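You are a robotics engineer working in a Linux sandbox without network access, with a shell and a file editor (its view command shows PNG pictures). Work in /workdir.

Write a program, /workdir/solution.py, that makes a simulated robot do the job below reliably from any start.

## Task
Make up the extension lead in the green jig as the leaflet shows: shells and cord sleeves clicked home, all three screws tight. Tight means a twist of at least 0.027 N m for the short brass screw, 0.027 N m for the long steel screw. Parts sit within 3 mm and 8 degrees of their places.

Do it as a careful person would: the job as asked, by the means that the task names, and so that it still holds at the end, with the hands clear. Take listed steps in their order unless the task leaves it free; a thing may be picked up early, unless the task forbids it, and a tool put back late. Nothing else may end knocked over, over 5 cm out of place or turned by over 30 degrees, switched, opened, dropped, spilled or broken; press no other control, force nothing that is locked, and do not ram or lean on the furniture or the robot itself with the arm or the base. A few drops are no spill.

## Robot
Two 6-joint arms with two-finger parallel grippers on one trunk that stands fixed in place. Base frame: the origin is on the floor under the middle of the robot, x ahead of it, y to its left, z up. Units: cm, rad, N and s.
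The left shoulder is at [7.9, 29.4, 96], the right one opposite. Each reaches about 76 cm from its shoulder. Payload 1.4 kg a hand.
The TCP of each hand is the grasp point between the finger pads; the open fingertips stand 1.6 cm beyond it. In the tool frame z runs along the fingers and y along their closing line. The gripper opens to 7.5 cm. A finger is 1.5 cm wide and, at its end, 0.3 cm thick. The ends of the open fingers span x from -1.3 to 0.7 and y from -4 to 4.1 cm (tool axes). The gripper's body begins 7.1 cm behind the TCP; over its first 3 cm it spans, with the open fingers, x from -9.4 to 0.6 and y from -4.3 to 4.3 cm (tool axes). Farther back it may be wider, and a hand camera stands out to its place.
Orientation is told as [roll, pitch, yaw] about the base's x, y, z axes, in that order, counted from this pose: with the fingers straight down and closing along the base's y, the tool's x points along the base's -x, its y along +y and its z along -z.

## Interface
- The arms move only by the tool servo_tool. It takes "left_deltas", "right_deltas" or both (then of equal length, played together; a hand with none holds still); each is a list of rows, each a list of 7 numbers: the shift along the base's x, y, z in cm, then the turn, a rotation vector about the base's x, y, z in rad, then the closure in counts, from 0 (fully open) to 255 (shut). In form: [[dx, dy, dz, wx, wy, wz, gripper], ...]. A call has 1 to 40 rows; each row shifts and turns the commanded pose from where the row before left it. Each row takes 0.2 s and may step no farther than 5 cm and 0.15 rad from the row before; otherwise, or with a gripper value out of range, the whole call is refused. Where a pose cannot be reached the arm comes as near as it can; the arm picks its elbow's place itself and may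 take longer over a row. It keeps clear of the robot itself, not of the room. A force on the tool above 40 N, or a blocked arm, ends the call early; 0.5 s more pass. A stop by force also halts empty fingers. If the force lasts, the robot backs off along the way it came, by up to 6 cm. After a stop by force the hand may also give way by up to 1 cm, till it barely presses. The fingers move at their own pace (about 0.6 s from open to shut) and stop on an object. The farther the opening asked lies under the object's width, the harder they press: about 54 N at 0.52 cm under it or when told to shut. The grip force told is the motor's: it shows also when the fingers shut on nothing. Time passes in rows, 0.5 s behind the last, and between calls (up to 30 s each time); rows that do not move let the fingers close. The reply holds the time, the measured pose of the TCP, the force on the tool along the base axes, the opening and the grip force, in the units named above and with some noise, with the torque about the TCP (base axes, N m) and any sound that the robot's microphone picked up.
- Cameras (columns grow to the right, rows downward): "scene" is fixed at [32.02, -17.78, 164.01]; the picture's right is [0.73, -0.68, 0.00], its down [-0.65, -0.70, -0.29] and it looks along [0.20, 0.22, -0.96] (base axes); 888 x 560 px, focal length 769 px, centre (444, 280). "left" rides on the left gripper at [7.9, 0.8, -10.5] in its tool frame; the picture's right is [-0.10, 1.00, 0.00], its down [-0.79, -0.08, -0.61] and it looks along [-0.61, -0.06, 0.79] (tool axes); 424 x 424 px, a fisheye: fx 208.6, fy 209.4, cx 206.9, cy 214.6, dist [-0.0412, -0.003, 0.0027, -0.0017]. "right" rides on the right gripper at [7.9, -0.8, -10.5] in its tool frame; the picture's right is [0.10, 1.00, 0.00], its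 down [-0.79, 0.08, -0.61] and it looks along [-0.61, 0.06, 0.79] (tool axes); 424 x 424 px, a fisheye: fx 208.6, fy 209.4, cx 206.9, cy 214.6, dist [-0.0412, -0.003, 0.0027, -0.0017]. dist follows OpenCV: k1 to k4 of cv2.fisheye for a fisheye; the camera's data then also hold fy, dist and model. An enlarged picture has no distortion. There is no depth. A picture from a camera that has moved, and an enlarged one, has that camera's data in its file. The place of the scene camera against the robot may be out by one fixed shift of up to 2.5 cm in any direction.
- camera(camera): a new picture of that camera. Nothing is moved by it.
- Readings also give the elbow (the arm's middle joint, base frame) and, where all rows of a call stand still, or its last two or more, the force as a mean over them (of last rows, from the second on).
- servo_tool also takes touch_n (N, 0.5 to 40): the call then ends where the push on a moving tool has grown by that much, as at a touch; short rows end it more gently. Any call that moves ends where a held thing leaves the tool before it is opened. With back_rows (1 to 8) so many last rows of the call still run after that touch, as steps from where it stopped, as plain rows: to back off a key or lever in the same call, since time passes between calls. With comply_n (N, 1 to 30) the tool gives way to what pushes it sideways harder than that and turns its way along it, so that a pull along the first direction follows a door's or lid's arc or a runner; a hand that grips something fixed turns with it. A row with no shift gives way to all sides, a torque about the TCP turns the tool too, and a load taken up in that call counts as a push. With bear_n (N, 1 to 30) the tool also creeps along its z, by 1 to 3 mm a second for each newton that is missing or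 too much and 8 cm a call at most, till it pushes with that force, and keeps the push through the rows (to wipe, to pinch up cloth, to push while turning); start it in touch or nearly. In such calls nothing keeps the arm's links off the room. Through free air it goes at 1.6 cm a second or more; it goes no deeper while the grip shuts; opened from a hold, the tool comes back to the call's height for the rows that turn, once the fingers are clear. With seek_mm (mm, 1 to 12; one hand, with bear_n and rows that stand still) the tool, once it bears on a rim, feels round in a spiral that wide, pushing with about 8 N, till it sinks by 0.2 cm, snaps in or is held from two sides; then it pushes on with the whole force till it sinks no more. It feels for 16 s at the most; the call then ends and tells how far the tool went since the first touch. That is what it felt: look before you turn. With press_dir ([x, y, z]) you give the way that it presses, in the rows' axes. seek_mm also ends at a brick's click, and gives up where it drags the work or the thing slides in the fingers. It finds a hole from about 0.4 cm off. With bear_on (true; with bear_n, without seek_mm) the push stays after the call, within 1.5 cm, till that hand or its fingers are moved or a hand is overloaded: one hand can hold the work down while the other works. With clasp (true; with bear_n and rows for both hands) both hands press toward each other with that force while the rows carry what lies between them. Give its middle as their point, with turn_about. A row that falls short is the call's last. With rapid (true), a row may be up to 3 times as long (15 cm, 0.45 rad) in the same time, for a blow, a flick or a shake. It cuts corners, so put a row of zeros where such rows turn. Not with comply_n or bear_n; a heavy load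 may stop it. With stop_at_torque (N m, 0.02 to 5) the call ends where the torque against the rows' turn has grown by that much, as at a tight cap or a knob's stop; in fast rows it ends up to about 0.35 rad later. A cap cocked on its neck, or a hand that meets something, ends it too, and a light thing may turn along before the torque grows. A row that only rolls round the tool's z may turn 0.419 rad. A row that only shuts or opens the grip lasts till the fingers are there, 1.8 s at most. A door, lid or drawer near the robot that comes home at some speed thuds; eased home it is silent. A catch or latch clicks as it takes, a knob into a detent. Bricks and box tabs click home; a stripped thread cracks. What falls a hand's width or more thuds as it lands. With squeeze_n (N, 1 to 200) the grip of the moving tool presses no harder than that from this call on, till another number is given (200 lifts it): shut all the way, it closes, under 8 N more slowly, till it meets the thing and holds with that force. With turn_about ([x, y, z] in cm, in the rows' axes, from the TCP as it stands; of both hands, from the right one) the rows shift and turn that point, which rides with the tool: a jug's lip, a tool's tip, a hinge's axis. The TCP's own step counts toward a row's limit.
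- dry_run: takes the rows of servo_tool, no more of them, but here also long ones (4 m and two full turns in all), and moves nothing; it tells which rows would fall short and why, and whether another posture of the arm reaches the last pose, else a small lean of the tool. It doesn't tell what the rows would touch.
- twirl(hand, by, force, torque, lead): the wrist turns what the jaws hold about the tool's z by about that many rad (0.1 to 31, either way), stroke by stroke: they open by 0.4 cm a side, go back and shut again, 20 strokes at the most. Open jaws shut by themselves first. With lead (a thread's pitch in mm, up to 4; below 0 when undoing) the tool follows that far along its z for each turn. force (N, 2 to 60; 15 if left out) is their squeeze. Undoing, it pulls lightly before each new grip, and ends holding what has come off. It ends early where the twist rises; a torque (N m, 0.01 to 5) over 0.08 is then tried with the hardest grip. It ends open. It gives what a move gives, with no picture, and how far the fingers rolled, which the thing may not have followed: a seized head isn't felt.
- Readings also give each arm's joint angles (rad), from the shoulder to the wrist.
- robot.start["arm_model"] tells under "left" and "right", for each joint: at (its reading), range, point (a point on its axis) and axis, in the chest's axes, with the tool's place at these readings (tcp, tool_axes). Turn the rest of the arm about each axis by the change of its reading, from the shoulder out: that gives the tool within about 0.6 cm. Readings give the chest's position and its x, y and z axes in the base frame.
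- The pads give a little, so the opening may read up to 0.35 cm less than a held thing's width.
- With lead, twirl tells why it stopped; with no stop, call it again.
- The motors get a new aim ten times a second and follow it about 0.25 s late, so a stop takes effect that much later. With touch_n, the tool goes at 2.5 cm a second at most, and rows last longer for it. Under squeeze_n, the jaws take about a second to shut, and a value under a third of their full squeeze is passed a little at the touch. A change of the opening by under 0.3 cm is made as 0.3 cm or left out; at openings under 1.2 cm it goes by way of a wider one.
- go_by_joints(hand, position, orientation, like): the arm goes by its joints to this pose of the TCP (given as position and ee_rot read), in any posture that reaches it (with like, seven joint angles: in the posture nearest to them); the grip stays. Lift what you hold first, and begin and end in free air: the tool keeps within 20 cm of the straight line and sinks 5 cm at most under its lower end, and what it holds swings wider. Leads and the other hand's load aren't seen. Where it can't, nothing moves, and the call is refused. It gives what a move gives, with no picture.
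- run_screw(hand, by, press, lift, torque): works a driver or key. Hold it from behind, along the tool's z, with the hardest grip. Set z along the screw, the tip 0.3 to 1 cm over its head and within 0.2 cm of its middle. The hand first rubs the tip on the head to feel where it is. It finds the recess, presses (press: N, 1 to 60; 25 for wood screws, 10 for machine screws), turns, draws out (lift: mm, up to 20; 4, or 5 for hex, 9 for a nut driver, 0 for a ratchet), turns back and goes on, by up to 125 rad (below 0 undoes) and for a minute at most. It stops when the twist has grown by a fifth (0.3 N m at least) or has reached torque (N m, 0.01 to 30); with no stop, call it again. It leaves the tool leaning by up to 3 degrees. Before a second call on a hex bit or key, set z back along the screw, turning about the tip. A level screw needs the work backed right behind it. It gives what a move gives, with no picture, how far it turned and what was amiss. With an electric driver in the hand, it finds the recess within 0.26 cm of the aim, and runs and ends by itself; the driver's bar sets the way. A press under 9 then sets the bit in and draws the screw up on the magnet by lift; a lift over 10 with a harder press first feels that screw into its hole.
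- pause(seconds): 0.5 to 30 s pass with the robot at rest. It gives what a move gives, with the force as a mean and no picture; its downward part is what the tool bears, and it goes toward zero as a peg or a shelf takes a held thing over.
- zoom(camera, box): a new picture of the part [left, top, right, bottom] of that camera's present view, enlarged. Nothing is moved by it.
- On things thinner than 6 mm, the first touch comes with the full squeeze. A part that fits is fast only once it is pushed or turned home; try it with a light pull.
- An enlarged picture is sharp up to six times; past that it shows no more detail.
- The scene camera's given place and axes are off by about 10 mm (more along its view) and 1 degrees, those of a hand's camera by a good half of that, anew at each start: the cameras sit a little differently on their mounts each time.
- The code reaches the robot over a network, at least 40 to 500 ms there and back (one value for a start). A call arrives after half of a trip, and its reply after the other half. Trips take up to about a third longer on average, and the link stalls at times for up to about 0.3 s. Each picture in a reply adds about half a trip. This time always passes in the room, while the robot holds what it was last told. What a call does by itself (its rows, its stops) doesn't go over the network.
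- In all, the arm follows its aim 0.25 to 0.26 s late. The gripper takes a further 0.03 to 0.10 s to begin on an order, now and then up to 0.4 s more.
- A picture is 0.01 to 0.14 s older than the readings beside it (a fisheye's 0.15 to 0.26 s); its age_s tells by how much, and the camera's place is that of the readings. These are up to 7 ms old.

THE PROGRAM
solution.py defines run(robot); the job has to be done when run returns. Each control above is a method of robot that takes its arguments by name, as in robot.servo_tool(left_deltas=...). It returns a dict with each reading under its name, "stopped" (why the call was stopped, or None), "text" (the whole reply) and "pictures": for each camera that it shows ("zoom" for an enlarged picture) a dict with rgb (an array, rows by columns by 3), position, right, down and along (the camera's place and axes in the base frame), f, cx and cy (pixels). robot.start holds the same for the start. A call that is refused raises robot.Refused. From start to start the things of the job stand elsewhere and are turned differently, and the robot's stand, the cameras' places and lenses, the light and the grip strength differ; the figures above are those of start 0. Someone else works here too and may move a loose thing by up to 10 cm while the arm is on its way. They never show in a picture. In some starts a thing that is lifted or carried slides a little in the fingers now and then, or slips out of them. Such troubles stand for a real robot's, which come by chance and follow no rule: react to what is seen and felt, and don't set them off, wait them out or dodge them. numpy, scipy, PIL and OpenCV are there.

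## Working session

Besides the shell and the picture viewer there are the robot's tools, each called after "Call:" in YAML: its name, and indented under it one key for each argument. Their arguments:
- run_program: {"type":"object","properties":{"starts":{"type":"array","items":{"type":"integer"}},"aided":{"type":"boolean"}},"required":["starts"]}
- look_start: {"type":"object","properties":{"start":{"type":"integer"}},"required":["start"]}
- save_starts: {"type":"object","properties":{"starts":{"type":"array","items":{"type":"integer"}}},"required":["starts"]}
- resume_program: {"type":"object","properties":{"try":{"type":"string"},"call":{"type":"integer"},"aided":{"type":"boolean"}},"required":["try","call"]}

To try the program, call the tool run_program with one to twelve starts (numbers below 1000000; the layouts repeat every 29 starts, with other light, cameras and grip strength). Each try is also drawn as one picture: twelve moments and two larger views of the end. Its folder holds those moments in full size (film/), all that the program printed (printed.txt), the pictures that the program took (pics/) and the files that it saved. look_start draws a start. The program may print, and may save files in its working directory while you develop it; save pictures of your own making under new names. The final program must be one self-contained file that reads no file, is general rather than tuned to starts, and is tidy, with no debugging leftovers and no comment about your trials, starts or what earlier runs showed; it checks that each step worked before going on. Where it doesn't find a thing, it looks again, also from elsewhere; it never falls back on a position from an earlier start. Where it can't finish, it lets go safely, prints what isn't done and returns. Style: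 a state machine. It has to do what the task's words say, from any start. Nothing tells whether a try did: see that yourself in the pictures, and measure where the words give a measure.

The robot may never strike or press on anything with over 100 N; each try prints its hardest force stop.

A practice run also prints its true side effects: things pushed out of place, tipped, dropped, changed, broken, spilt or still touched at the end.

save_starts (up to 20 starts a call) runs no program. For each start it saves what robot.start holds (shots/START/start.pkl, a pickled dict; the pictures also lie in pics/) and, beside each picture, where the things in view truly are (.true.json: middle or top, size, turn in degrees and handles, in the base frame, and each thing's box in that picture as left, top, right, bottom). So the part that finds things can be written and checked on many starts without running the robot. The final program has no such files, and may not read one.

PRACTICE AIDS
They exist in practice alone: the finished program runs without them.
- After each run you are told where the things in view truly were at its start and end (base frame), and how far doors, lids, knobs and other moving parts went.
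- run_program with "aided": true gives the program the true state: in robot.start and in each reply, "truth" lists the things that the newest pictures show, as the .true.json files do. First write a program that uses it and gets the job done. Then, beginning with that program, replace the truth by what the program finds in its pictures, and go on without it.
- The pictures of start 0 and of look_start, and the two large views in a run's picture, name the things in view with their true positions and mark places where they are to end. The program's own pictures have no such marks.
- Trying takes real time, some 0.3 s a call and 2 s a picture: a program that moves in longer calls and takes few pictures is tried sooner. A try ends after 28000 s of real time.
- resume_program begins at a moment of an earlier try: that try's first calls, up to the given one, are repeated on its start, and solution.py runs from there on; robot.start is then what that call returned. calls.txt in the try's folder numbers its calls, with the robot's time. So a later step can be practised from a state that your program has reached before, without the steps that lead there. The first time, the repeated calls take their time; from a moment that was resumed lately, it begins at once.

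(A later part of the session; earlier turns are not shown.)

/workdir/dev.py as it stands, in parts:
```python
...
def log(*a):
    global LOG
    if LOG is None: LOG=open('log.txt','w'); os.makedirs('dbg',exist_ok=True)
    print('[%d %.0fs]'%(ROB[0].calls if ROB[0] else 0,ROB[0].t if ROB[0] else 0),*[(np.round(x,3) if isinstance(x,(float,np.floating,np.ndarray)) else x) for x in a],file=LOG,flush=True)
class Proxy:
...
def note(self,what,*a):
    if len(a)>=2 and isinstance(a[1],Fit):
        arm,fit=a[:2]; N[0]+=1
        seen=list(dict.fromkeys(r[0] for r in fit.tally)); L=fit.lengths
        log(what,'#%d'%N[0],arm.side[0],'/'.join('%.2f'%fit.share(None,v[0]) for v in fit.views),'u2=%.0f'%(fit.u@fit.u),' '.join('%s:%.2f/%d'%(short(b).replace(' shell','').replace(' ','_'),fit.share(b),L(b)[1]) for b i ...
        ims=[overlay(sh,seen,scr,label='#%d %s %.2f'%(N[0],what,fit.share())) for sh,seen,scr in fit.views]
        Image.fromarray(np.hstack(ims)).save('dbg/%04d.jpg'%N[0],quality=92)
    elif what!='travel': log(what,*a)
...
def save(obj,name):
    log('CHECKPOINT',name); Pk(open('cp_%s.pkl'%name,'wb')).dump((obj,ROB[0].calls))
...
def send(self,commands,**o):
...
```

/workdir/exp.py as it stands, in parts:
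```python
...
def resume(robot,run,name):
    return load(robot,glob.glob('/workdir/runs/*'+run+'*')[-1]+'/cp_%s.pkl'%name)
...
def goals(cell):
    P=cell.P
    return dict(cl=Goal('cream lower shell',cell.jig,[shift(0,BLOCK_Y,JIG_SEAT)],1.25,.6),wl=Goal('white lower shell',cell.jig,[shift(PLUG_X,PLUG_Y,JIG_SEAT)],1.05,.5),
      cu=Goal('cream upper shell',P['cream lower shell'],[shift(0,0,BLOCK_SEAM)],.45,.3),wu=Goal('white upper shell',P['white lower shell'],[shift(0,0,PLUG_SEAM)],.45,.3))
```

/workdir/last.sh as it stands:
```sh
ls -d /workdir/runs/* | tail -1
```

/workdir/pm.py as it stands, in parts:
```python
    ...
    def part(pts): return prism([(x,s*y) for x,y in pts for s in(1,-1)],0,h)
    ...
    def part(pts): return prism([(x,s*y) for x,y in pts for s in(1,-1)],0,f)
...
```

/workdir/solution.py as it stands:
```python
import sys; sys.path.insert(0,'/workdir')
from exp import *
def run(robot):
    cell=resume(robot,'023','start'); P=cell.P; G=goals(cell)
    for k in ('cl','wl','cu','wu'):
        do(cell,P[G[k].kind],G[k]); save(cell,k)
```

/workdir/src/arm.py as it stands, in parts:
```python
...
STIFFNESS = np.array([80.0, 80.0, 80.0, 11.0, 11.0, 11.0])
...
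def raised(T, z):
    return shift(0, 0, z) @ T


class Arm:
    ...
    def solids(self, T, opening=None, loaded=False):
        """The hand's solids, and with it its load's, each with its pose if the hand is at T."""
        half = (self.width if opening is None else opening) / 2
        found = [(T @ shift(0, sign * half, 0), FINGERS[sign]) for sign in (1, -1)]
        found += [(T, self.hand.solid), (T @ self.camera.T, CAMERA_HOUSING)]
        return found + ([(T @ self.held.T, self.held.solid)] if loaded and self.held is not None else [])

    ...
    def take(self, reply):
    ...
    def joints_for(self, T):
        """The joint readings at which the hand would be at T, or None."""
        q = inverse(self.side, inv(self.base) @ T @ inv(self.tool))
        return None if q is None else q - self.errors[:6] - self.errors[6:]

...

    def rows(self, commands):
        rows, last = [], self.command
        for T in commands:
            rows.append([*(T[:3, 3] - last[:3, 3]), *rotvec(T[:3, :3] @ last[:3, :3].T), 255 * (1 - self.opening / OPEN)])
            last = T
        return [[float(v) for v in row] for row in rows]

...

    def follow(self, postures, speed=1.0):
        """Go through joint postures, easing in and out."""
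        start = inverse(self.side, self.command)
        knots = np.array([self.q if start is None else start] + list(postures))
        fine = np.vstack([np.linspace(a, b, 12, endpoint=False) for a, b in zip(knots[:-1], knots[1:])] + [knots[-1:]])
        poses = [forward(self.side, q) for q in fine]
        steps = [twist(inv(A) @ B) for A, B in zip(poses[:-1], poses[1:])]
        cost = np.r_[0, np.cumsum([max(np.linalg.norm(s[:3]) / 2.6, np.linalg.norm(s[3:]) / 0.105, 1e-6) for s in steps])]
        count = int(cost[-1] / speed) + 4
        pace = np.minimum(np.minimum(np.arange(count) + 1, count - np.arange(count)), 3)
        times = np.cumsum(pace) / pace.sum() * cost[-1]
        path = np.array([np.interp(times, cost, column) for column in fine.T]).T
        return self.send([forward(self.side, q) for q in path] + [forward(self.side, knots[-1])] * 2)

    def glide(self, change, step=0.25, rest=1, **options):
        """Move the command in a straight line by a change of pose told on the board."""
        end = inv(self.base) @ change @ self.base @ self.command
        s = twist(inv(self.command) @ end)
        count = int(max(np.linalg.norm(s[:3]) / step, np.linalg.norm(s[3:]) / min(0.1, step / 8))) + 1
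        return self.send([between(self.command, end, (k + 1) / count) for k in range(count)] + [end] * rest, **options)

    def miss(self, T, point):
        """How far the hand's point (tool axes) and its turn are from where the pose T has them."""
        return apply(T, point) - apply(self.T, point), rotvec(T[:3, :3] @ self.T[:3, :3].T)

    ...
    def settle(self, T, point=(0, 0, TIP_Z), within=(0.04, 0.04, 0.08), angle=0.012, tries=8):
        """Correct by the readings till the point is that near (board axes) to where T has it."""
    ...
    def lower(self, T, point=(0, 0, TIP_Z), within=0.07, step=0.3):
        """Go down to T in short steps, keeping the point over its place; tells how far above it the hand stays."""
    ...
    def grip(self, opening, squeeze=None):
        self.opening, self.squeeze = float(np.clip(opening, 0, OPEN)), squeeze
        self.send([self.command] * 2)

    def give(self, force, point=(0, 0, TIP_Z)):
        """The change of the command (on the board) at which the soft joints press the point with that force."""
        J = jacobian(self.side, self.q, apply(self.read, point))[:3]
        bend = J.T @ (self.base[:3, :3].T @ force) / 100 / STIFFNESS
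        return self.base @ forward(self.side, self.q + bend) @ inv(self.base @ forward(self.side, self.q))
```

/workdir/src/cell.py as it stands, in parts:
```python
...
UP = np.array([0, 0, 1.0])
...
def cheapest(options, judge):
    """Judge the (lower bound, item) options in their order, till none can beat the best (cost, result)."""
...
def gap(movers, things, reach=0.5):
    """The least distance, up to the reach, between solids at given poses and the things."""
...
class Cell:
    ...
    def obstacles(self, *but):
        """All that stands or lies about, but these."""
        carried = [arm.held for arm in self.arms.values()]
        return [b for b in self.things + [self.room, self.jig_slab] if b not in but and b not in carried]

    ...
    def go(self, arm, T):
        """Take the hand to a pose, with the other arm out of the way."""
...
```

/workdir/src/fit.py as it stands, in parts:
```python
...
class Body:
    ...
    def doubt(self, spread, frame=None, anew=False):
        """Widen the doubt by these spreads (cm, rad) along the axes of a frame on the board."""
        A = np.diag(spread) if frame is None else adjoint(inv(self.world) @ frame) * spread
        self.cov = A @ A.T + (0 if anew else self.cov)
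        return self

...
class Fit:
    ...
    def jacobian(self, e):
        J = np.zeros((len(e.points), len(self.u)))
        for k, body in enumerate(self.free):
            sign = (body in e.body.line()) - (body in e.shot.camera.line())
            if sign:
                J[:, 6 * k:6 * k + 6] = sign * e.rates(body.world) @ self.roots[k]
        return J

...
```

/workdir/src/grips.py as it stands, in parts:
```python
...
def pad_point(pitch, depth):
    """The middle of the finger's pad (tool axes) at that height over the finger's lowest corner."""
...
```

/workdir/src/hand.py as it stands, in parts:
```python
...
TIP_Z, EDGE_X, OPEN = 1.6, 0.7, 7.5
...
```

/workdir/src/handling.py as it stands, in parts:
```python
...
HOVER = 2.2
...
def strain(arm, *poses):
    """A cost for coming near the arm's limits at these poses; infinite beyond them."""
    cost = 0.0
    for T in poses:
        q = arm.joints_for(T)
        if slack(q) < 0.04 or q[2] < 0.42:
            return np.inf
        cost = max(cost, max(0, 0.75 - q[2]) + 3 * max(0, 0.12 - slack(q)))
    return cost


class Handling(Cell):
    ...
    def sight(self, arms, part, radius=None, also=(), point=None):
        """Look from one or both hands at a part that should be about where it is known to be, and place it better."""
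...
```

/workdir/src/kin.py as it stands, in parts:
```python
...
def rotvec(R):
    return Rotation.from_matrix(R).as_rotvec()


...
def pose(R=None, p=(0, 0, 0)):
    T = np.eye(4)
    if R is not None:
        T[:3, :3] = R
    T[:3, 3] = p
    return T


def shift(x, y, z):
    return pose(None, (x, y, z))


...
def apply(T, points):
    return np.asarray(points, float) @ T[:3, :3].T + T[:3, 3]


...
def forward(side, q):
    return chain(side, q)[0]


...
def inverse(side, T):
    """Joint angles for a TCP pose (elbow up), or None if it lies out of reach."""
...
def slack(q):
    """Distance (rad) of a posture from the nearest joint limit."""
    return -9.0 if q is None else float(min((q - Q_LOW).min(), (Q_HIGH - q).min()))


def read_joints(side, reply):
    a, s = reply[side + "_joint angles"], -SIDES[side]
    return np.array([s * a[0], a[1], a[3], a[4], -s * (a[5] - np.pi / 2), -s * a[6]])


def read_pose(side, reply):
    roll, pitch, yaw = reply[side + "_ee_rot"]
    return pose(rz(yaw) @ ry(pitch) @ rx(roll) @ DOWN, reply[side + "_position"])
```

```bash
cd /workdir; grep -l go_by_joints runs/*/calls.txt; ls runs/010_start4 runs/011_start4 runs/012_start4; for r in 010 011 012; do echo == $r; cat runs/$r*/solution.py 2>/dev/null | head -50; done
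```

```text
runs/010_start4:
calls.txt
film
film.png
pics
printed.txt
solution.py

runs/011_start4:
calls.txt
film
film.png
pics
printed.txt
solution.py

runs/012_start4:
calls.txt
data.pkl
film
film.png
pics
printed.txt
solution.py
== 010
import sys; sys.path.insert(0,'/workdir/src')
from kin import *
import pickle
def run(robot):
    cmd={s:read_pose(s,robot.start) for s in SIDES}; out={}
    def go(T,g,n=20):
        rows={}
        for s in SIDES:
            q0=inverse(s,cmd[s]); q1=inverse(s,T[s]); rr=[]
            for i in range(n+2):
                X=forward(s,q0+(q1-q0)*min(1,(i+1)/n))
                rr.append(list(X[:3,3]-cmd[s][:3,3])+list(rotvec(X[:3,:3]@cmd[s][:3,:3].T))+[g[s]]); cmd[s]=X
            rows[s+'_deltas']=rr
        return robot.servo_tool(**rows)
    def snap(key,r,shots):
        out[key]={'r':{k:v for k,v in r.items() if k!='pictures'},'p':[(c,(robot.zoom(camera=c,box=b)['pictures']['zoom'] if b else robot.camera(camera=c)['pictures'][c])) for c,b in shots]}
    T={s:pose(DOWN,(45,14*SIDES[s],86)) for s in SIDES}
    for g in (0,128,255):
        r=go(T,{s:g for s in SIDES},12 if g==0 else 3)
        snap('own%d'%g,r,[('right',None),('right',[107,115,307,315]),('left',[107,115,307,315]),('right',[157,165,257,265])])
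    for i,(R,p,g) in enumerate([(rz(0),(45,-2,88),0),(rz(0),(45,-2,88),255),(rz(1.57),(45,-2,88),0),(rz(1.57),(45,-2,88),255),(rz(-1.57),(45,-6,88),128)]):
        r=go({'left':pose(rz(-1.5)@ry(-.9)@DOWN,(45,14,92)),'right':pose(R@DOWN,p)},{'left':0,'right':g},20)
        snap('other%d'%i,r,[('left',None),('left',[107,60,307,260]),('scene',None)])
    pickle.dump(out,open('data.pkl','wb'))
== 011
import sys; sys.path.insert(0,'/workdir/src')
from kin import *
import pickle
def run(robot):
    cmd={s:read_pose(s,robot.start) for s in SIDES}; out={}
    def go(T,g,n=20):
        rows={}
        for s in SIDES:
            q0=inverse(s,cmd[s]); q1=inverse(s,T[s]); rr=[]
            for i in range(n+2):
                X=forward(s,q0+(q1-q0)*min(1,(i+1)/n))
                rr.append(list(X[:3,3]-cmd[s][:3,3])+list(rotvec(X[:3,:3]@cmd[s][:3,:3].T))+[g[s]]); cmd[s]=X
            rows[s+'_deltas']=rr
        return robot.servo_tool(**rows)
    def snap(key,r,shots):
        out[key]={'r':{k:v for k,v in r.items() if k!='pictures'},'p':[(c,(robot.zoom(camera=c,box=b)['pictures']['zoom'] if b else robot.camera(camera=c)['pictures'][c])) for c,b in shots]}
    T={s:pose(DOWN,(45,14*SIDES[s],86)) for s in SIDES}
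    for g in (0,128,255):
        r=go(T,{s:g for s in SIDES},12 if g==0 else 3)
        snap('own%d'%g,r,[('right',None),('right',[107,115,307,315]),('left',[107,115,307,315]),('right',[157,165,257,265])])
    for i,(R,p,g) in enumerate([(rz(0),(41,-8,88),0),(rz(0),(41,-8,88),255),(rz(1.57),(41,-8,88),0),(rz(1.57),(41,-8,88),255),(rz(-1.57),(41,-12,88),128)]):
        r=go({'left':pose(rz(-1.5)@ry(-.9)@DOWN,(41,9,92)),'right':pose(R@DOWN,p)},{'left':0,'right':g},20)
        snap('other%d'%i,r,[('left',None),('left',[107,60,307,260]),('scene',None)])
    pickle.dump(out,open('data.pkl','wb'))
== 012
import sys; sys.path.insert(0,'/workdir/src')
from kin import *
import pickle
def run(robot):
    cmd={s:read_pose(s,robot.start) for s in SIDES}; out={}
    def go(T,g,n=20):
        rows={}
        for s in SIDES:
            q0=inverse(s,cmd[s]); q1=inverse(s,T[s]); rr=[]
            for i in range(n+2):
                X=forward(s,q0+(q1-q0)*min(1,(i+1)/n))
                rr.append(list(X[:3,3]-cmd[s][:3,3])+list(rotvec(X[:3,:3]@cmd[s][:3,:3].T))+[g]); cmd[s]=X
            rows[s+'_deltas']=rr
        return robot.servo_tool(**rows)
    p=robot.start['pictures']['scene']; P=np.array([44,-22,84.]); e=unit(P-p['position'])
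    z=unit(np.array([0,0,-1.])-e*(-e[2])); h=np.cross(e,z)
    def proj(x):
        d=x-p['position']; z=d@p['along']
        return p['f']*(d@p['right'])/z+p['cx'],p['f']*(d@p['down'])/z+p['cy']
    for key,R,g in [('side',np.c_[h,e,z],255),('edge0',np.c_[e,-h,z],255),('edge1',np.c_[e,-h,z],128),('inner',np.c_[h,e,z]@rz(.5),0)]:
        if slack(inverse('right',pose(R,P)))<0: R=R@rz(np.pi)
        print(key,np.linalg.det(R),inverse('right',pose(R,P)))
        r=go({'left':pose(DOWN,(30,25,95)),'right':pose(R,P)},g,36)
        pics=[]
        for c,k in ((P-z*2,1),(P-z*8-R[:,0]*2,2.5)):
            u,v=proj(c); u=int(np.clip(u,74*k,888-74*k)); v=int(np.clip(v,47*k,560-47*k)); pics.append(robot.zoom(camera='scene',box=[int(u-74*k),int(v-46*k),int(u+74*k),int(v+47*k)])['pictures']['zoom'])
        out[key]=({k:v for k,v in r.items() if k!='pictures'},pics)
        pickle.dump(out,open('data.pkl','wb'))
```

```bash
cd /workdir; cat > solution.py <<'EOF'
import sys; sys.path.insert(0,'/workdir')
from exp import *
def rpy(T):
    return [float(v) for v in Rotation.from_matrix(T[:3,:3]@DOWN).as_euler('xyz')]
def run(robot):
    px=Proxy(robot); arm=Arm(px,'right')
    def row(tag,r):
        q=read_joints('right',r); qc=inverse('right',arm.command)
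        log(tag,'dq',np.degrees(q-q0).round(2),'lag',np.degrees(qc-q).round(2),'pos',(read_pose('right',r)[:3,3]-T0[:3,3]).round(2),'plag',(arm.command[:3,3]-read_pose('right',r)[:3,3]).round(2),'j3=%.3f'%r['right_joint angles'][2])
    for q in ([.3,.45,1.3,1.3,0,0],):
        arm.follow([np.array(q)]); q0=arm.q.copy(); T0=arm.read
        for mode in ('servo','joints'):
            for name,dq in (('J1',(.15,0,0,0,0,0)),('J2',(0,.15,0,0,0,0)),('nil',(1e-3,0,0,0,0,0))):
                for k in range(10 if name!='nil' else 6):
                    T=forward('right',inverse('right',arm.command)+np.radians(dq))
                    if mode=='servo': arm.send([T]*2); r=arm.reply
                    else:
                        try: r=px.go_by_joints(hand='right',position=[float(v) for v in T[:3,3]],orientation=rpy(T)); arm.command=T; arm.take(r)
                        except robot.Refused as e: log('refused',e); break
                        if k==0 and name=='J1': log(r['text'])
                    row(mode+name,r)
EOF
```

```text
(no output)
```

Call:
run_program:
  starts: [0]

```text
start 0: the program ran to its end; ended at 53 s after 53 calls; force stops 0; side effects: none; picture: runs/025_start0/film.png
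truly, at the start (base frame, cm): brass prong middle [51.5, 6.3, 73.3], turned 98.0 degrees; brass contact rail middle [49.3, 27.2, 72.2], turned 156.0 degrees; brass prong middle [46.6, 7.3, 73.3], turned 139.0 degrees; brass contact rail middle [48.4, 12.8, 73.5], turned 2.0 degrees; white lower shell middle [60.8, 4.5, 74.0], turned -90.0 degrees; cream lower shell middle [61.0, 13.5, 74.0], turned -90.0 degrees; white upper shell middle [54.6, 4.5, 74.0], turned -90.0 degrees; cream upper shell middle [54.3, 13.5, 73.6], turned -90.0 degrees; white cord sleeve middle [57.0, -21.1, 74.0], turned -90.0 degrees; black cord sleeve middle [51.2, -21.6, 74.0], turned -90.0 degrees; long steel screw middle [55.1, 21.5, 73.2], turned 63.0 degrees; long steel screw middle [42.3, 21.3, 72.2], turned 157.0 degrees; yellow flat screwdriver middle [60.1, 21.8, 79.7], turned -90.0 degrees; green jig middle [53.8, -7.0, 74.4], turned -90.0 degrees; lead work board middle [53.8, -10.0, 74.6], turned -90.0 degrees; short grey cord middle [53.8, -34.6, 73.3]
truly, at the end (base frame, cm): brass prong middle [51.5, 6.3, 73.3], turned 98.0 degrees; brass contact rail middle [49.3, 27.2, 72.2], turned 156.0 degrees; brass prong middle [46.6, 7.3, 73.3], turned 139.0 degrees; brass contact rail middle [48.4, 12.8, 73.5], turned 2.0 degrees; white lower shell middle [60.8, 4.5, 74.0], turned -90.0 degrees; cream lower shell middle [61.0, 13.5, 74.0], turned -90.0 degrees; white upper shell middle [54.6, 4.5, 74.0], turned -90.0 degrees; cream upper shell middle [54.3, 13.5, 73.6], turned -90.0 degrees; white cord sleeve middle [57.0, -21.1, 74.0], turned -90.0 degrees; black cord sleeve middle [51.2, -21.6, 74.0], turned -90.0 degrees; long steel screw middle [55.1, 21.5, 73.2], turned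 63.0 degrees; long steel screw middle [42.3, 21.3, 72.2], turned 157.0 degrees; green jig middle [53.8, -7.0, 74.4], turned -90.0 degrees; lead work board middle [53.8, -10.0, 74.6], turned -90.0 degrees; yellow flat screwdriver middle [60.1, 21.8, 79.7], turned -90.0 degrees; short grey cord middle [53.8, -34.6, 73.3]
```

```bash
cd /workdir; cut -c1-200 runs/025_start0/log.txt | sed 's/  */ /g'
```

```text
[2 3s] servoJ1 dq [-0. 0.11 -0.24 0.1 -0. 0. ] lag [ 0.04 0.06 0.06 0.17 -0.22 0.11] pos [0.05 0.04 0.07] plag [-0.07 -0.1 -0.09] j3=0.000
[3 4s] servoJ1 dq [ 0.11 0.11 -0.24 0.1 -0. 0. ] lag [ 0.07 0.06 0.06 0.17 -0.22 0.11] pos [0.04 0.07 0.07] plag [-0.09 -0.04 -0.09] j3=0.000
[4 6s] servoJ1 dq [ 0.29 0.11 -0.24 0.21 -0.12 0.12] lag [ 0.05 0.06 0.06 0.06 -0.1 0. ] pos [-0.01 0.16 0.07] plag [-0.07 -0.04 -0.09] j3=0.000
[5 7s] servoJ1 dq [ 0.4 0.11 -0.24 0.21 -0.12 0.12] lag [ 0.08 0.06 0.06 0.06 -0.1 0. ] pos [-0.01 0.23 0.1 ] plag [-0.1 -0.02 -0.12] j3=0.000
[6 8s] servoJ1 dq [ 0.51 0.11 -0.24 0.21 -0. 0.12] lag [ 0.12 0.06 0.06 0.06 -0.22 0. ] pos [-0.05 0.3 0.08] plag [-0.09 0. -0.1 ] j3=0.000
[7 9s] servoJ1 dq [ 0.51 0.11 -0.36 0.21 -0.12 0.12] lag [ 0.27 0.06 0.17 0.06 -0.1 -0. ] pos [-0.06 0.32 0.08] plag [-0.11 0.08 -0.1 ] j3=0.000
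[8 10s] servoJ1 dq [ 0.8 0.17 -0.36 0.27 -0. 0.12] lag [ 0.13 -0. 0.17 -0. -0.22 0. ] pos [-0.08 0.5 0.04] plag [-0.12 -0.01 -0.06] j3=0.000
[9 11s] servoJ1 dq [ 0.92 0.17 -0.36 0.21 -0. 0.12] lag [ 0.17 -0. 0.17 0.06 -0.22 0. ] pos [-0.09 0.51 0.02] plag [-0.14 0.07 -0.04] j3=0.000
[10 12s] servoJ1 dq [ 0.97 0.17 -0.36 0.21 -0. 0.12] lag [ 0.26 -0. 0.17 0.06 -0.22 -0. ] pos [-0.15 0.59 0.03] plag [-0.11 0.08 -0.05] j3=0.000
[11 13s] servoJ1 dq [ 1.09 0.17 -0.24 0.21 -0. 0.29] lag [ 0.3 -0. 0.06 0.06 -0.22 -0.17] pos [-0.2 0.66 0. ] plag [-0.09 0.1 -0.02] j3=0.000
[12 14s] servoJ2 dq [ 1.2 0.28 0.22 0.1 -0. 0.23] lag [ 0.18 0.04 -0.4 0.17 -0.22 -0.11] pos [-0.33 0.66 -0.22] plag [0.05 0.1 0.11] j3=0.000
[13 15s] servoJ2 dq [ 1.2 0.17 0.22 -0.02 -0. 0.23] lag [ 0.18 0.3 -0.4 0.29 -0.22 -0.11] pos [-0.34 0.69 -0.21] plag [0.06 0.07 0.01] j3=0.000
[14 16s] servoJ2 dq [ 1.2 0.69 -0.24 0.27 -0.12 0.23] lag [ 0.18 -0.07 0.06 -0. -0.1 -0.11] pos [-0.24 0.69 -0.28] plag [-0.04 0.07 -0.01] j3=0.000
[15 17s] servoJ2 dq [ 1.2 0.57 -0.19 0.27 -0. 0.23] lag [ 0.18 0.2 0. -0. -0.22 -0.11] pos [-0.24 0.71 -0.28] plag [-0.04 0.05 -0.1 ] j3=0.000
[16 18s] servoJ2 dq [ 1.2 0.69 -0.19 0.21 -0. 0.23] lag [ 0.18 0.23 0. 0.06 -0.22 -0.11] pos [-0.22 0.7 -0.31] plag [-0.06 0.06 -0.16] j3=0.000
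[17 20s] servoJ2 dq [ 1.2 0.8 -0.19 0.21 -0. 0.23] lag [ 0.18 0.27 0. 0.06 -0.22 -0.11] pos [-0.24 0.69 -0.39] plag [-0.04 0.07 -0.17] j3=0.000
[18 21s] servoJ2 dq [ 1.2 0.8 -0.19 0.21 -0. 0.23] lag [ 0.18 0.42 0. 0.06 -0.22 -0.11] pos [-0.24 0.69 -0.39] plag [-0.03 0.07 -0.26] j3=0.000
[19 22s] servoJ2 dq [ 1.32 0.8 -0.19 0.21 -0. 0.23] lag [ 0.07 0.57 0. 0.06 -0.22 -0.11] pos [-0.27 0.74 -0.41] plag [-0. 0.02 -0.33] j3=0.000
[20 23s] servoJ2 dq [ 1.32 0.92 -0.07 0.1 -0. 0.23] lag [ 0.07 0.61 -0.11 0.17 -0.22 -0.11] pos [-0.23 0.74 -0.51] plag [-0.04 0.02 -0.32] j3=0.000
[21 24s] servoJ2 dq [ 1.32 0.92 0.04 -0.02 -0. 0.23] lag [ 0.07 0.76 -0.23 0.29 -0.22 -0.11] pos [-0.23 0.75 -0.56] plag [-0.04 0.01 -0.36] j3=0.000
[22 25s] servonil dq [ 1.32 0.92 0.04 -0.02 -0.12 0.23] lag [ 0.07 0.76 -0.23 0.29 -0.1 -0.11] pos [-0.23 0.75 -0.56] plag [-0.04 0.01 -0.36] j3=0.000
[23 26s] servonil dq [ 1.32 0.92 0.16 -0.02 -0.12 0.23] lag [ 0.07 0.76 -0.34 0.29 -0.1 -0.11] pos [-0.24 0.75 -0.56] plag [-0.03 0.01 -0.36] j3=0.000
[24 27s] servonil dq [ 1.32 0.92 0.16 -0.13 -0.12 0.23] lag [ 0.07 0.76 -0.34 0.4 -0.1 -0.11] pos [-0.24 0.75 -0.57] plag [-0.03 0.01 -0.35] j3=0.000
[25 28s] servonil dq [ 1.32 0.92 0.16 -0.13 -0.12 0.23] lag [ 0.07 0.76 -0.34 0.4 -0.1 -0.11] pos [-0.24 0.75 -0.57] plag [-0.03 0.01 -0.35] j3=0.000
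[26 29s] servonil dq [ 1.32 0.92 0.16 -0.13 -0.12 0.23] lag [ 0.07 0.76 -0.34 0.4 -0.1 -0.11] pos [-0.24 0.75 -0.58] plag [-0.03 0.02 -0.34] j3=0.000
[27 30s] servonil dq [ 1.32 0.92 0.16 -0.13 -0.12 0.23] lag [ 0.07 0.76 -0.34 0.4 -0.1 -0.11] pos [-0.24 0.75 -0.58] plag [-0.03 0.02 -0.34] j3=0.000
[28 31s] time_s: 31.2
left_position: [34.58, 19.3, 94.93]
left_ee_rot: [0.004, -0.004, 0.0]
left_ft_force: [0.1, -0.6, -0.1]
left_torque: [0.03, 0.0, 0.02]
left_grip_width: 7.5
left_grip_force: 0.2
left_joint angles: [0.318, 0.288, 0.0, 1.616, 1.236, 1.576, 0.316]
left_elbow: [14.98, 27.0, 121.3]
right_position: [40.53, -18.25, 96.17]
right_ee_rot: [0.002, -0.063, 0.326]
right_ft_force: [2.0, -0.4, -0.5]
right_torque: [0.02, 0.05, 0.03]
right_grip_width: 7.5
right_grip_force: 0.1
right_joint angles: [0.328, 0.476, 0.0, 1.295, 1.306, 1.569, 0.002]
right_elbow: [19.41, -25.48, 119.49]
chest position: [-0.0, -0.02, 96.01]
chest axes: [[1.0, 0.0, 0.0], [0.0, 1.0, 0.0], [0.0, 0.0, 1.0]]
[28 31s] jointsJ1 dq [ 1.49 1.66 -0.47 0.61 -0.12 0. ] lag [ 0.05 0.01 0.29 -0.34 -0.1 0.11] pos [-0.31 0.82 -0.82] plag [ 0. 0.04 -0.1 ] j3=0.000
[29 32s] jointsJ1 dq [ 1.49 1.77 -0.47 0.61 -0. 0. ] lag [ 0.2 -0.1 0.29 -0.34 -0.22 0.11] pos [-0.32 0.86 -0.84] plag [-0.02 0.09 -0.08] j3=0.000
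[30 33s] jointsJ1 dq [ 1.49 1.77 -0.47 0.61 -0. 0.23] lag [ 0.35 -0.1 0.29 -0.34 -0.22 -0.11] pos [-0.32 0.87 -0.84] plag [-0.05 0.17 -0.08] j3=0.000
[31 34s] jointsJ1 dq [ 1.72 1.77 -0.47 0.61 -0. 0.23] lag [ 0.27 -0.1 0.29 -0.34 -0.22 -0.11] pos [-0.42 1.01 -0.89] plag [ 0.02 0.12 -0.03] j3=0.000
[32 35s] jointsJ1 dq [ 1.89 1.77 -0.36 0.61 -0. 0.12] lag [ 0.25 -0.1 0.17 -0.34 -0.22 -0. ] pos [-0.43 1.09 -0.9 ] plag [-0. 0.13 -0.02] j3=0.000
[33 36s] jointsJ1 dq [ 2.18 1.66 -0.19 0.27 -0.23 0.23] lag [ 0.11 0.01 0. -0. 0.01 -0.11] pos [-0.44 1.25 -0.94] plag [-0.02 0.06 0.02] j3=0.000
[34 36s] jointsJ1 dq [ 2.29 1.77 -0.24 0.27 -0.23 0.12] lag [ 0.15 -0.1 0.06 -0. 0.01 -0. ] pos [-0.47 1.31 -0.97] plag [-0.02 0.09 0.05] j3=0.000
[35 37s] jointsJ1 dq [ 2.41 1.77 -0.24 0.27 -0.23 0.12] lag [ 0.18 -0.1 0.06 -0. 0.01 -0. ] pos [-0.49 1.35 -0.97] plag [-0.04 0.14 0.05] j3=0.000
[36 38s] jointsJ1 dq [ 2.58 1.77 -0.24 0.27 -0.12 0.23] lag [ 0.16 -0.1 0.06 -0. -0.1 -0.11] pos [-0.53 1.5 -0.95] plag [-0.03 0.08 0.03] j3=0.000
[37 39s] jointsJ1 dq [ 2.81 1.77 -0.24 0.27 -0.12 0.23] lag [ 0.08 -0.1 0.06 -0. -0.1 -0.11] pos [-0.56 1.63 -0.97] plag [-0.03 0.04 0.05] j3=0.000
[38 40s] jointsJ2 dq [ 2.81 1.77 -0.24 0.27 -0.12 0.23] lag [ 0.08 0.05 0.06 -0. -0.1 -0.11] pos [-0.55 1.62 -0.97] plag [-0.04 0.05 -0.04] j3=0.000
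[39 41s] jointsJ2 dq [ 2.81 1.77 -0.07 0.21 -0.12 0.23] lag [ 0.08 0.2 -0.11 0.06 -0.1 -0.11] pos [-0.61 1.61 -1.01] plag [ 0.02 0.06 -0.09] j3=0.000
[40 42s] jointsJ2 dq [ 2.81 1.77 0.04 0.1 -0.12 0.23] lag [ 0.08 0.35 -0.23 0.17 -0.1 -0.11] pos [-0.6 1.62 -1.05] plag [ 0.01 0.05 -0.14] j3=0.000
[41 43s] jointsJ2 dq [ 2.81 2.06 -0.19 0.38 -0.23 0.23] lag [ 0.08 0.21 0. -0.11 0.01 -0.11] pos [-0.59 1.6 -1.12] plag [-0. 0.07 -0.16] j3=0.000
[42 44s] jointsJ2 dq [ 2.92 2. 0.04 0.1 -0.23 0.12] lag [-0.03 0.42 -0.23 0.17 0.01 -0. ] pos [-0.61 1.67 -1.23] plag [ 0.02 -0. -0.14] j3=0.000
[43 45s] jointsJ2 dq [ 2.81 2.18 -0.07 0.21 -0.23 0.12] lag [ 0.08 0.39 -0.11 0.06 0.01 -0. ] pos [-0.61 1.63 -1.3 ] plag [ 0.01 0.04 -0.16] j3=0.000
[44 46s] jointsJ2 dq [ 2.81 2.18 -0.07 0.21 -0.23 0.12] lag [ 0.08 0.54 -0.11 0.06 0.01 -0. ] pos [-0.6 1.63 -1.31] plag [ 0. 0.04 -0.24] j3=0.000
[45 46s] jointsJ2 dq [ 2.69 2.69 -0.07 0.27 -0. 0.23] lag [ 0.2 0.18 -0.11 -0. -0.22 -0.11] pos [-0.62 1.59 -1.57] plag [ 0.02 0.07 -0.07] j3=0.000
[46 47s] jointsJ2 dq [ 2.92 2.69 -0.07 0.21 -0.12 0.23] lag [-0.03 0.33 -0.11 0.06 -0.1 -0.11] pos [-0.62 1.69 -1.54] plag [ 0.02 -0.03 -0.19] j3=0.000
[47 48s] jointsJ2 dq [ 2.92 2.81 -0.07 0.21 -0.12 0.12] lag [-0.03 0.36 -0.11 0.06 -0.1 0. ] pos [-0.59 1.67 -1.65] plag [-0.01 -0.01 -0.17] j3=0.000
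[48 49s] jointsnil dq [ 2.81 2.86 -0.07 0.21 -0.12 0.23] lag [ 0.08 0.31 -0.11 0.06 -0.1 -0.11] pos [-0.59 1.64 -1.66] plag [-0.01 0.02 -0.16] j3=0.000
[49 50s] jointsnil dq [ 2.81 2.86 -0.07 0.21 -0.12 0.23] lag [ 0.09 0.31 -0.11 0.06 -0.1 -0.11] pos [-0.59 1.65 -1.66] plag [-0.01 0.01 -0.16] j3=0.000
[50 51s] jointsnil dq [ 2.81 2.86 -0.07 0.21 -0.12 0.23] lag [ 0.09 0.31 -0.11 0.06 -0.1 -0.11] pos [-0.59 1.65 -1.66] plag [-0.01 0.02 -0.16] j3=0.000
[51 52s] jointsnil dq [ 2.81 2.86 -0.07 0.21 -0.12 0.23] lag [ 0.09 0.31 -0.11 0.06 -0.1 -0.11] pos [-0.59 1.65 -1.66] plag [-0.01 0.02 -0.16] j3=0.000
[52 52s] jointsnil dq [ 2.81 2.86 -0.07 0.21 -0.12 0.23] lag [ 0.09 0.31 -0.11 0.06 -0.1 -0.11] pos [-0.59 1.65 -1.66] plag [-0.01 0.02 -0.16] j3=0.000
[53 53s] jointsnil dq [ 2.81 2.86 -0.07 0.21 -0.12 0.23] lag [ 0.09 0.31 -0.11 0.06 -0.1 -0.11] pos [-0.59 1.65 -1.66] plag [-0.01 0.02 -0.16] j3=0.000
```

```bash
cd /workdir; cat > solution.py <<'EOF'
import sys; sys.path.insert(0,'/workdir')
from exp import *
def run(robot):
    px=Proxy(robot); arm=Arm(px,'right')
    for q in ([.3,.9,.65,1.3,0,0],):
        arm.follow([np.array(q)]); q0=arm.q.copy(); T0=arm.read
        for name,n,dq,o in (('.02mm',40,.002,{}),('.05mm',20,.005,{}),('.1mm',10,.01,{}),('.25mm',4,.025,{}),('1mm',1,.1,{}),('4mm',1,.4,{}),('touch',1,.1,dict(touch_n=30))):
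            P=[];Q=[]
            for k in range(9):
                qc=inverse('right',arm.command)
                arm.send([forward('right',qc+np.radians([dq*(i+1),0,0,0,0,0])) for i in range(n)],**o)
                Q.append(np.degrees(inverse('right',arm.command)-arm.q)); P.append(arm.read[2,3]-T0[2,3])
            Q=np.array(Q); log(name,'z',np.round(P,2)); log('   J1',Q[:,0].round(2)); log('   J3',Q[:,2].round(2)); log('   J5',Q[:,4].round(2))
EOF
```

```text
(no output)
```

Call:
run_program:
  starts: [0]

```text
start 0: the program ran to its end; ended at 185 s after 64 calls; force stops 0; side effects: none; picture: runs/026_start0/film.png
truly, at the start (base frame, cm): brass prong middle [51.5, 6.3, 73.3], turned 98.0 degrees; brass contact rail middle [49.3, 27.2, 72.2], turned 156.0 degrees; brass prong middle [46.6, 7.3, 73.3], turned 139.0 degrees; brass contact rail middle [48.4, 12.8, 73.5], turned 2.0 degrees; white lower shell middle [60.8, 4.5, 74.0], turned -90.0 degrees; cream lower shell middle [61.0, 13.5, 74.0], turned -90.0 degrees; white upper shell middle [54.6, 4.5, 74.0], turned -90.0 degrees; cream upper shell middle [54.3, 13.5, 73.6], turned -90.0 degrees; white cord sleeve middle [57.0, -21.1, 74.0], turned -90.0 degrees; black cord sleeve middle [51.2, -21.6, 74.0], turned -90.0 degrees; long steel screw middle [55.1, 21.5, 73.2], turned 63.0 degrees; long steel screw middle [42.3, 21.3, 72.2], turned 157.0 degrees; yellow flat screwdriver middle [60.1, 21.8, 79.7], turned -90.0 degrees; green jig middle [53.8, -7.0, 74.4], turned -90.0 degrees; lead work board middle [53.8, -10.0, 74.6], turned -90.0 degrees; short grey cord middle [53.8, -34.6, 73.3]
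truly, at the end (base frame, cm): brass prong middle [51.5, 6.3, 73.3], turned 98.0 degrees; brass contact rail middle [49.3, 27.2, 72.2], turned 156.0 degrees; brass prong middle [46.6, 7.3, 73.3], turned 139.0 degrees; brass contact rail middle [48.4, 12.8, 73.5], turned 2.0 degrees; white lower shell middle [60.8, 4.5, 74.0], turned -90.0 degrees; cream lower shell middle [61.0, 13.5, 74.0], turned -90.0 degrees; white upper shell middle [54.6, 4.5, 74.0], turned -90.0 degrees; cream upper shell middle [54.3, 13.5, 73.6], turned -90.0 degrees; white cord sleeve middle [57.0, -21.1, 74.0], turned -90.0 degrees; black cord sleeve middle [51.2, -21.6, 74.0], turned -90.0 degrees; long steel screw middle [55.1, 21.5, 73.2], turned 63.0 degrees; long steel screw middle [42.3, 21.3, 72.2], turned 157.0 degrees; green jig middle [53.8, -7.0, 74.4], turned -90.0 degrees; lead work board middle [53.8, -10.0, 74.6], turned -90.0 degrees; yellow flat screwdriver middle [60.1, 21.8, 79.7], turned -90.0 degrees; extension lead leaflet middle [77.5, -10.8, 84.4], turned -90.0 degrees
```

```bash
cd /workdir; cut -c1-200 $(./last.sh)/log.txt
```

```text
[10 81s] .02mm z [-0.03 -0.05 -0.06 -0.07 -0.08 -0.09 -0.05 -0.06 -0.06]
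[10 81s]    J1 [-0.05  0.07  0.17  0.26  0.35  0.44  0.53  0.63  0.71]
[10 81s]    J3 [1.21 1.11 1.   0.92 0.84 0.76 0.93 1.21 1.21]
[10 81s]    J5 [-0.08 -0.1  -0.1  -0.1  -0.11 -0.11 -0.11 -0.12 -0.12]
[19 123s] .05mm z [-0.22 -0.43 -0.16 -0.16 -0.17 -0.41 -0.18 -0.14 -0.04]
[19 123s]    J1 [0.76 0.92 1.02 1.14 1.23 1.3  1.24 1.55 1.49]
[19 123s]    J3 [ 0.51 -0.4   0.26  0.49  0.34 -0.39  0.08 -0.06  1.37]
[19 123s]    J5 [-0.1  -0.12 -0.2  -0.22 -0.22 -0.19 -0.21 -0.19 -0.16]
[28 148s] .1mm z [ 0.   -0.29 -0.11 -0.07 -0.09 -0.01  0.02 -0.09 -0.06]
[28 148s]    J1 [1.64 1.66 1.7  1.69 1.81 1.67 1.65 1.74 1.74]
[28 148s]    J3 [1.12 0.01 1.15 0.82 1.27 1.32 1.79 1.5  1.79]
[28 148s]    J5 [-0.18 -0.13 -0.15 -0.12 -0.24 -0.23 -0.19 -0.12 -0.12]
[37 161s] .25mm z [ 0.02  0.03  0.01  0.13  0.11  0.09 -0.45 -0.16 -0.19]
[37 161s]    J1 [1.59 1.65 1.57 1.63 1.66 1.63 1.68 1.65 1.64]
[37 161s]    J3 [2.1  2.05 2.38 2.95 2.98 2.84 1.18 2.21 1.95]
[37 161s]    J5 [-0.2  -0.19 -0.11 -0.13 -0.11 -0.1  -0.16 -0.16 -0.16]
[46 169s] 1mm z [-0.34 -0.5  -0.49 -0.47 -0.49 -0.5  -0.5  -0.49 -0.48]
[46 169s]    J1 [1.74 1.58 1.69 1.87 1.72 1.72 1.72 1.84 1.72]
[46 169s]    J3 [0.99 0.75 0.9  0.85 1.26 1.19 1.21 0.84 1.03]
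[46 169s]    J5 [-0.24 -0.18 -0.19 -0.49 -0.33 -0.34 -0.34 -0.41 -0.34]
[55 177s] 4mm z [-0.43 -0.12 -0.12 -0.22 -0.31 -0.41 -0.53 -0.59 -0.59]
[55 177s]    J1 [1.73 1.73 1.65 1.74 1.86 1.77 1.6  1.6  1.59]
[55 177s]    J3 [ 0.3   2.45  2.23  1.76  1.12  0.88 -0.3  -1.2  -1.09]
[55 177s]    J5 [-0.44 -0.33 -0.36 -0.44 -0.4  -0.36 -0.39 -0.36 -0.36]
[64 185s] touch z [-0.59 -0.35 -0.21 -0.18 -0.17 -0.15 -0.32 -0.46 -0.44]
[64 185s]    J1 [1.63 1.81 1.77 1.81 1.91 1.83 1.77 1.81 1.81]
[64 185s]    J3 [-1.16  0.17  0.3   0.79  0.84  0.7  -0.15 -0.5   0.02]
[64 185s]    J5 [-0.34 -0.6  -0.48 -0.48 -0.48 -0.46 -0.42 -0.44 -0.42]
```

```bash
cd /workdir
python3 - <<'EOF'
s=open('src/arm.py').read()
a=s.index('    def rows(self, commands):'); b=s.index('    def follow(')
s=s[:a]+'''    def row(self, T):
        """The row that takes the command to T, as nearly as its rounded numbers can."""
        step = np.round(T[:3, 3] - self.command[:3, 3], 2)
        turn = np.round(rotvec(T[:3, :3] @ self.command[:3, :3].T), 3)
        self.command = pose(rot(turn) @ self.command[:3, :3], self.command[:3, 3] + step)
        return [float(v) for v in (*step, *turn, 255 * (1 - self.opening / OPEN))]

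    def send(self, commands, **options):
        """Play commanded poses (base frame), one a row; None stands still. Tells why it was stopped, if it was."""
        if self.squeeze is not None:
            options["squeeze_n"], self.squeeze = self.squeeze, None
        for k in range(0, len(commands), 40):
            rows = [self.row(self.command if T is None else T) for T in commands[k:k + 40]]
            self.reply = self.robot.servo_tool(**{self.side + "_deltas": rows}, **options)
            self.take(self.reply)
            if self.reply["stopped"]:
                self.command = self.read
                return self.reply["stopped"]
        return None

'''+s[b:]
s=s.replace("[forward(self.side, q) for q in path] + [forward(self.side, knots[-1])] * 2)","[forward(self.side, q) for q in path] + [None] * 2)")
s=s.replace("for k in range(count)] + [end] * rest, **options)","for k in range(count)] + [None] * rest, **options)")
s=s.replace("self.send([self.command] * 2)","self.send([None] * 2)")
a=s.index('    def give(self')
s=s[:a]+'''    def give(self, force, point):
        """By how much each soft joint has to be led on for the hand's point to press with that force (board axes)."""
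        J = jacobian(self.side, self.q, apply(self.read, point))[:3]
        return J.T @ (self.base[:3, :3].T @ force) / 100 / STIFFNESS

    def lead(self, change, count=8, rest=1, **options):
        """Move the command evenly by a change of the joint angles."""
        start = inverse(self.side, self.command)
        start = self.q if start is None else start
        path = [forward(self.side, start + change * (k + 1) / count) for k in range(count)]
        return self.send(path + [None] * rest, **options)
'''
open('src/arm.py','w').write(s)
s=open('src/handling.py').read()
s=s.replace("cost = max(cost, max(0, 0.75 - q[2]) + 3 * max(0, 0.12 - slack(q)))","cost = max(cost, 0.4 / np.sin(min(q[2] - FORE_BEND, 1.5)) - 0.4 + 3 * max(0, 0.12 - slack(q)))")
s+='''
    def presser(self, spot, *but):
        """The arm, and its pose and fingertip's point, for pressing on a spot with shut fingers."""
        def judge(item):
            cost, arm, T, point = item
            room = gap(arm.solids(raised(T, 0.1), 0.0), self.obstacles(*but), 0.3)
            return room > 0.03 and (cost + 2 * (0.3 - room), (arm, T, point))

        options = []
        for arm, yaw, pitch in product(self.arms.values(), np.radians(np.arange(0, 360, 30)), np.radians([0, -12, 12, -24, 24])):
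            R, point = rz(yaw) @ DOWN @ ry(pitch), pad_point(pitch, 0.03)
            T = pose(R, spot - R @ point)
            cost = strain(arm, T, raised(T, HOVER)) + 3 * (pitch - 0.1) ** 2
            if cost < np.inf:
                cost += 0.1 * np.abs(arm.joints_for(T) - arm.q).sum() + max(0, 0.35 - slack(arm.joints_for(T)))
                options.append((cost, (cost, arm, T, point)))
        return cheapest(options, judge)[1]

    def press(self, part, spot, forces):
        """Press straight down on a spot of a part (its own axes) with shut fingers; tells whether it clicked."""
        arm, T, point = self.presser(apply(part.world, spot), part)
        arm.grip(0, 15)
        self.go(arm, raised(T, 1.6))
        self.sight([arm], part)
        T = shift(*apply(part.world, spot) - apply(T, point)) @ T
        arm.settle(raised(T, 0.7), point, within=(0.1, 0.1, 0.3), angle=0.03)
        arm.lower(raised(T, -0.1), point, 0.1)
        led, clicked = np.zeros(6), False
        for force in forces:
            step = arm.give(-force * UP, point) - led
            led += step
            arm.lead(step, 5, 2)
            self.note("press", force, arm.force, arm.miss(T, point), arm.reply["text"].split("chest axes")[-1][60:])
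        arm.lead(-led, 6)
        arm.glide(shift(0, 0, HOVER + 0.8), step=0.4)
        return arm
'''
open('src/handling.py','w').write(s)
EOF
cat > solution.py <<'EOF'
import sys; sys.path.insert(0,'/workdir')
from exp import *
def run(robot):
    cell=resume(robot,'024','wu'); P=cell.P; G=goals(cell)
    for k,spot in (('cream upper shell',(0,0,1.13)),('white upper shell',(0.2,0,.68))):
        arm=cell.press(P[k],spot,[5,10,15,20,25,30])
        P[k].doubt((.05,.05,.15,.02,.02,.01)); cell.sight([arm],P[k]); log(tw(P[k].T))
    save(cell,'closed')
EOF
tail -3 runs/024_start0/calls.txt
```

```text
219 409.1 s servo_tool
220 409.2 s zoom
221 409.5 s zoom
```

Call:
resume_program:
  try: "024_start0"
  call: 221

```text
start 0: the program ran to its end; ended at 486 s after 45 calls; force stops 0; side effects: none; picture: runs/027_start0/film.png
truly, at the start (base frame, cm): brass prong middle [51.5, 6.3, 73.3], turned 98.0 degrees; brass contact rail middle [49.3, 27.2, 72.2], turned 156.0 degrees; brass prong middle [46.6, 7.3, 73.3], turned 139.0 degrees; brass contact rail middle [48.4, 12.8, 73.5], turned 2.0 degrees; white lower shell middle [60.8, 4.5, 74.0], turned -90.0 degrees; cream lower shell middle [61.0, 13.5, 74.0], turned -90.0 degrees; white upper shell middle [54.6, 4.5, 74.0], turned -90.0 degrees; cream upper shell middle [54.3, 13.5, 73.6], turned -90.0 degrees; white cord sleeve middle [57.0, -21.1, 74.0], turned -90.0 degrees; black cord sleeve middle [51.2, -21.6, 74.0], turned -90.0 degrees; long steel screw middle [55.1, 21.5, 73.2], turned 63.0 degrees; long steel screw middle [42.3, 21.3, 72.2], turned 157.0 degrees; yellow flat screwdriver middle [60.1, 21.8, 79.7], turned -90.0 degrees; green jig middle [53.8, -7.0, 74.4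], turned -90.0 degrees; lead work board middle [53.8, -10.0, 74.6], turned -90.0 degrees; short grey cord middle [53.8, -34.6, 73.3]
truly, at the end (base frame, cm): brass prong middle [51.5, 6.3, 73.3], turned 98.0 degrees; brass contact rail middle [49.3, 27.2, 72.2], turned 156.0 degrees; brass prong middle [46.6, 7.3, 73.3], turned 139.0 degrees; brass contact rail middle [48.4, 12.8, 73.5], turned 2.0 degrees; white lower shell middle [57.0, -9.2, 74.8], turned -90.0 degrees; cream lower shell middle [51.2, -7.0, 74.9], turned -90.0 degrees; white upper shell middle [57.0, -9.2, 75.5], turned -90.0 degrees; cream upper shell middle [51.2, -7.0, 75.9], turned -90.0 degrees; white cord sleeve middle [57.0, -21.1, 74.0], turned -90.0 degrees; black cord sleeve middle [51.2, -21.6, 74.0], turned -90.0 degrees; long steel screw middle [55.2, 21.4, 73.2], turned -8.0 degrees; long steel screw middle [42.3, 21.3, 72.2], turned 157.0 degrees; green jig middle [53.8, -7.0, 74.4], turned -90.0 degrees; extension lead leaflet middle [77.5, -10.8, 84.4], turned -90.0 degrees; lead work board middle [53.8, -10.0, 74.6], turned -90.0 degrees; yellow flat screwdriver middle [60.1, 21.8, 79.7], turned -90.0 degrees
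```

```bash
cd /workdir; cut -c1-250 $(./last.sh)/log.txt
```

```text
[225 420s] look #1 r 0.79 u2=11 jig:0.75/1096 cream_upper:0.88/858 | c:-0.01,0.01,0.00,0.0,0.1,0.0 h:-0.07,0.07,-0.03,-0.2,-0.2,0.2
[236 436s] press 5 [ 1.161 -1.405 10.4  ] (array([0.11 , 0.114, 0.214]), array([ 0.003, -0.007, -0.007])) 
[237 438s] press 10 [ 1.734 -3.644 15.131] (array([0.101, 0.226, 0.334]), array([ 0.001, -0.007, -0.01 ])) 
[238 440s] press 15 [ 1.513 -1.918 19.521] (array([0.098, 0.328, 0.44 ]), array([ 0.01 , -0.004, -0.01 ])) 
[239 442s] SOUND heard: snap, snap
[239 442s] press 20 [ 1.384 -1.871 23.523] (array([-0.039,  0.561,  0.823]), array([ 0.02 ,  0.   , -0.013])) 
heard: snap, snap
[240 444s] press 25 [ 1.242 -2.314 27.502] (array([-0.139,  0.837,  1.385]), array([ 0.03 ,  0.003, -0.014])) 
[241 446s] STOPPED stopped in row 6 (right hand): the arm was blocked (hand on something outside); the commanded pose is now the measured one
[241 446s] press 30 [ 0.304  0.212 -0.493] (array([0.43 , 0.166, 0.115]), array([ 0.01 , -0.042, -0.011])) so far: 1
stopped in row 6 (right hand): the arm was blocked (hand on something outside); the commanded pose is now the measured one
[244 450s] look #2 r 0.76 u2=9 jig:0.72/1080 cream_upper:0.95/1156 | c:-0.04,-0.06,-0.09,0.3,0.5,-0.1 h:-0.16,0.09,-0.03,-0.1,-0.3,0.3
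[244 450s] [-0.02  0.01  0.95  0.83  0.64 -0.02]
[247 455s] look #3 r 0.61 u2=12 jig:0.67/1032 white_upper:0.61/747 | w:0.01,0.01,0.00,0.2,-0.2,0.0 h:0.14,-0.03,0.02,0.1,0.1,0.1
[258 471s] press 5 [ 1.253 -5.187  8.59 ] (array([0.034, 0.034, 0.199]), array([ 0.004, -0.006, -0.002])) 
stops so far: 1
[259 473s] press 10 [ 1.227 -1.093 15.071] (array([0.117, 0.149, 0.354]), array([ 0.01 , -0.005, -0.002])) 
stops so far: 1
[260 475s] SOUND heard: snap, snap
[260 475s] press 15 [ 0.877 -3.978 18.037] (array([0.063, 0.297, 0.676]), array([ 0.016, -0.004, -0.002])) 
heard: snap, snap
stops so far: 1
[261 477s] press 20 [ 1.041 -1.095 23.163] (array([0.014, 0.46 , 0.905]), array([ 0.031,  0.001, -0.001])) 
stops so far: 1
[262 479s] press 25 [ 1.02  -2.831 27.825] (array([-0.041,  0.577,  1.149]), array([ 0.039,  0.003, -0.003])) , 1.0]]
stops so far: 1
[263 481s] STOPPED stopped in row 5 (right hand): the arm was blocked (hand on something outside); the commanded pose is now the measured one
[263 481s] press 30 [ 0.963 -6.22   0.425] (array([ 0.31 ,  0.798, -0.008]), array([ 0.05 , -0.045, -0.002])) 
stops so far: 2
stopped in row 5 (right hand): the arm was blocked (hand on something outside); the commanded pose is now the measured one
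[266 486s] look #4 r 0.68 u2=15 jig:0.60/1223 white_upper:0.91/513 | w:-0.07,-0.02,0.09,-0.0,0.1,0.7 h:-0.08,0.14,-0.09,-0.3,-0.2,0.4
[266 486s] [-0.03 -0.01  0.96  1.07 -0.59  0.53]
[266 486s] CHECKPOINT closed
```

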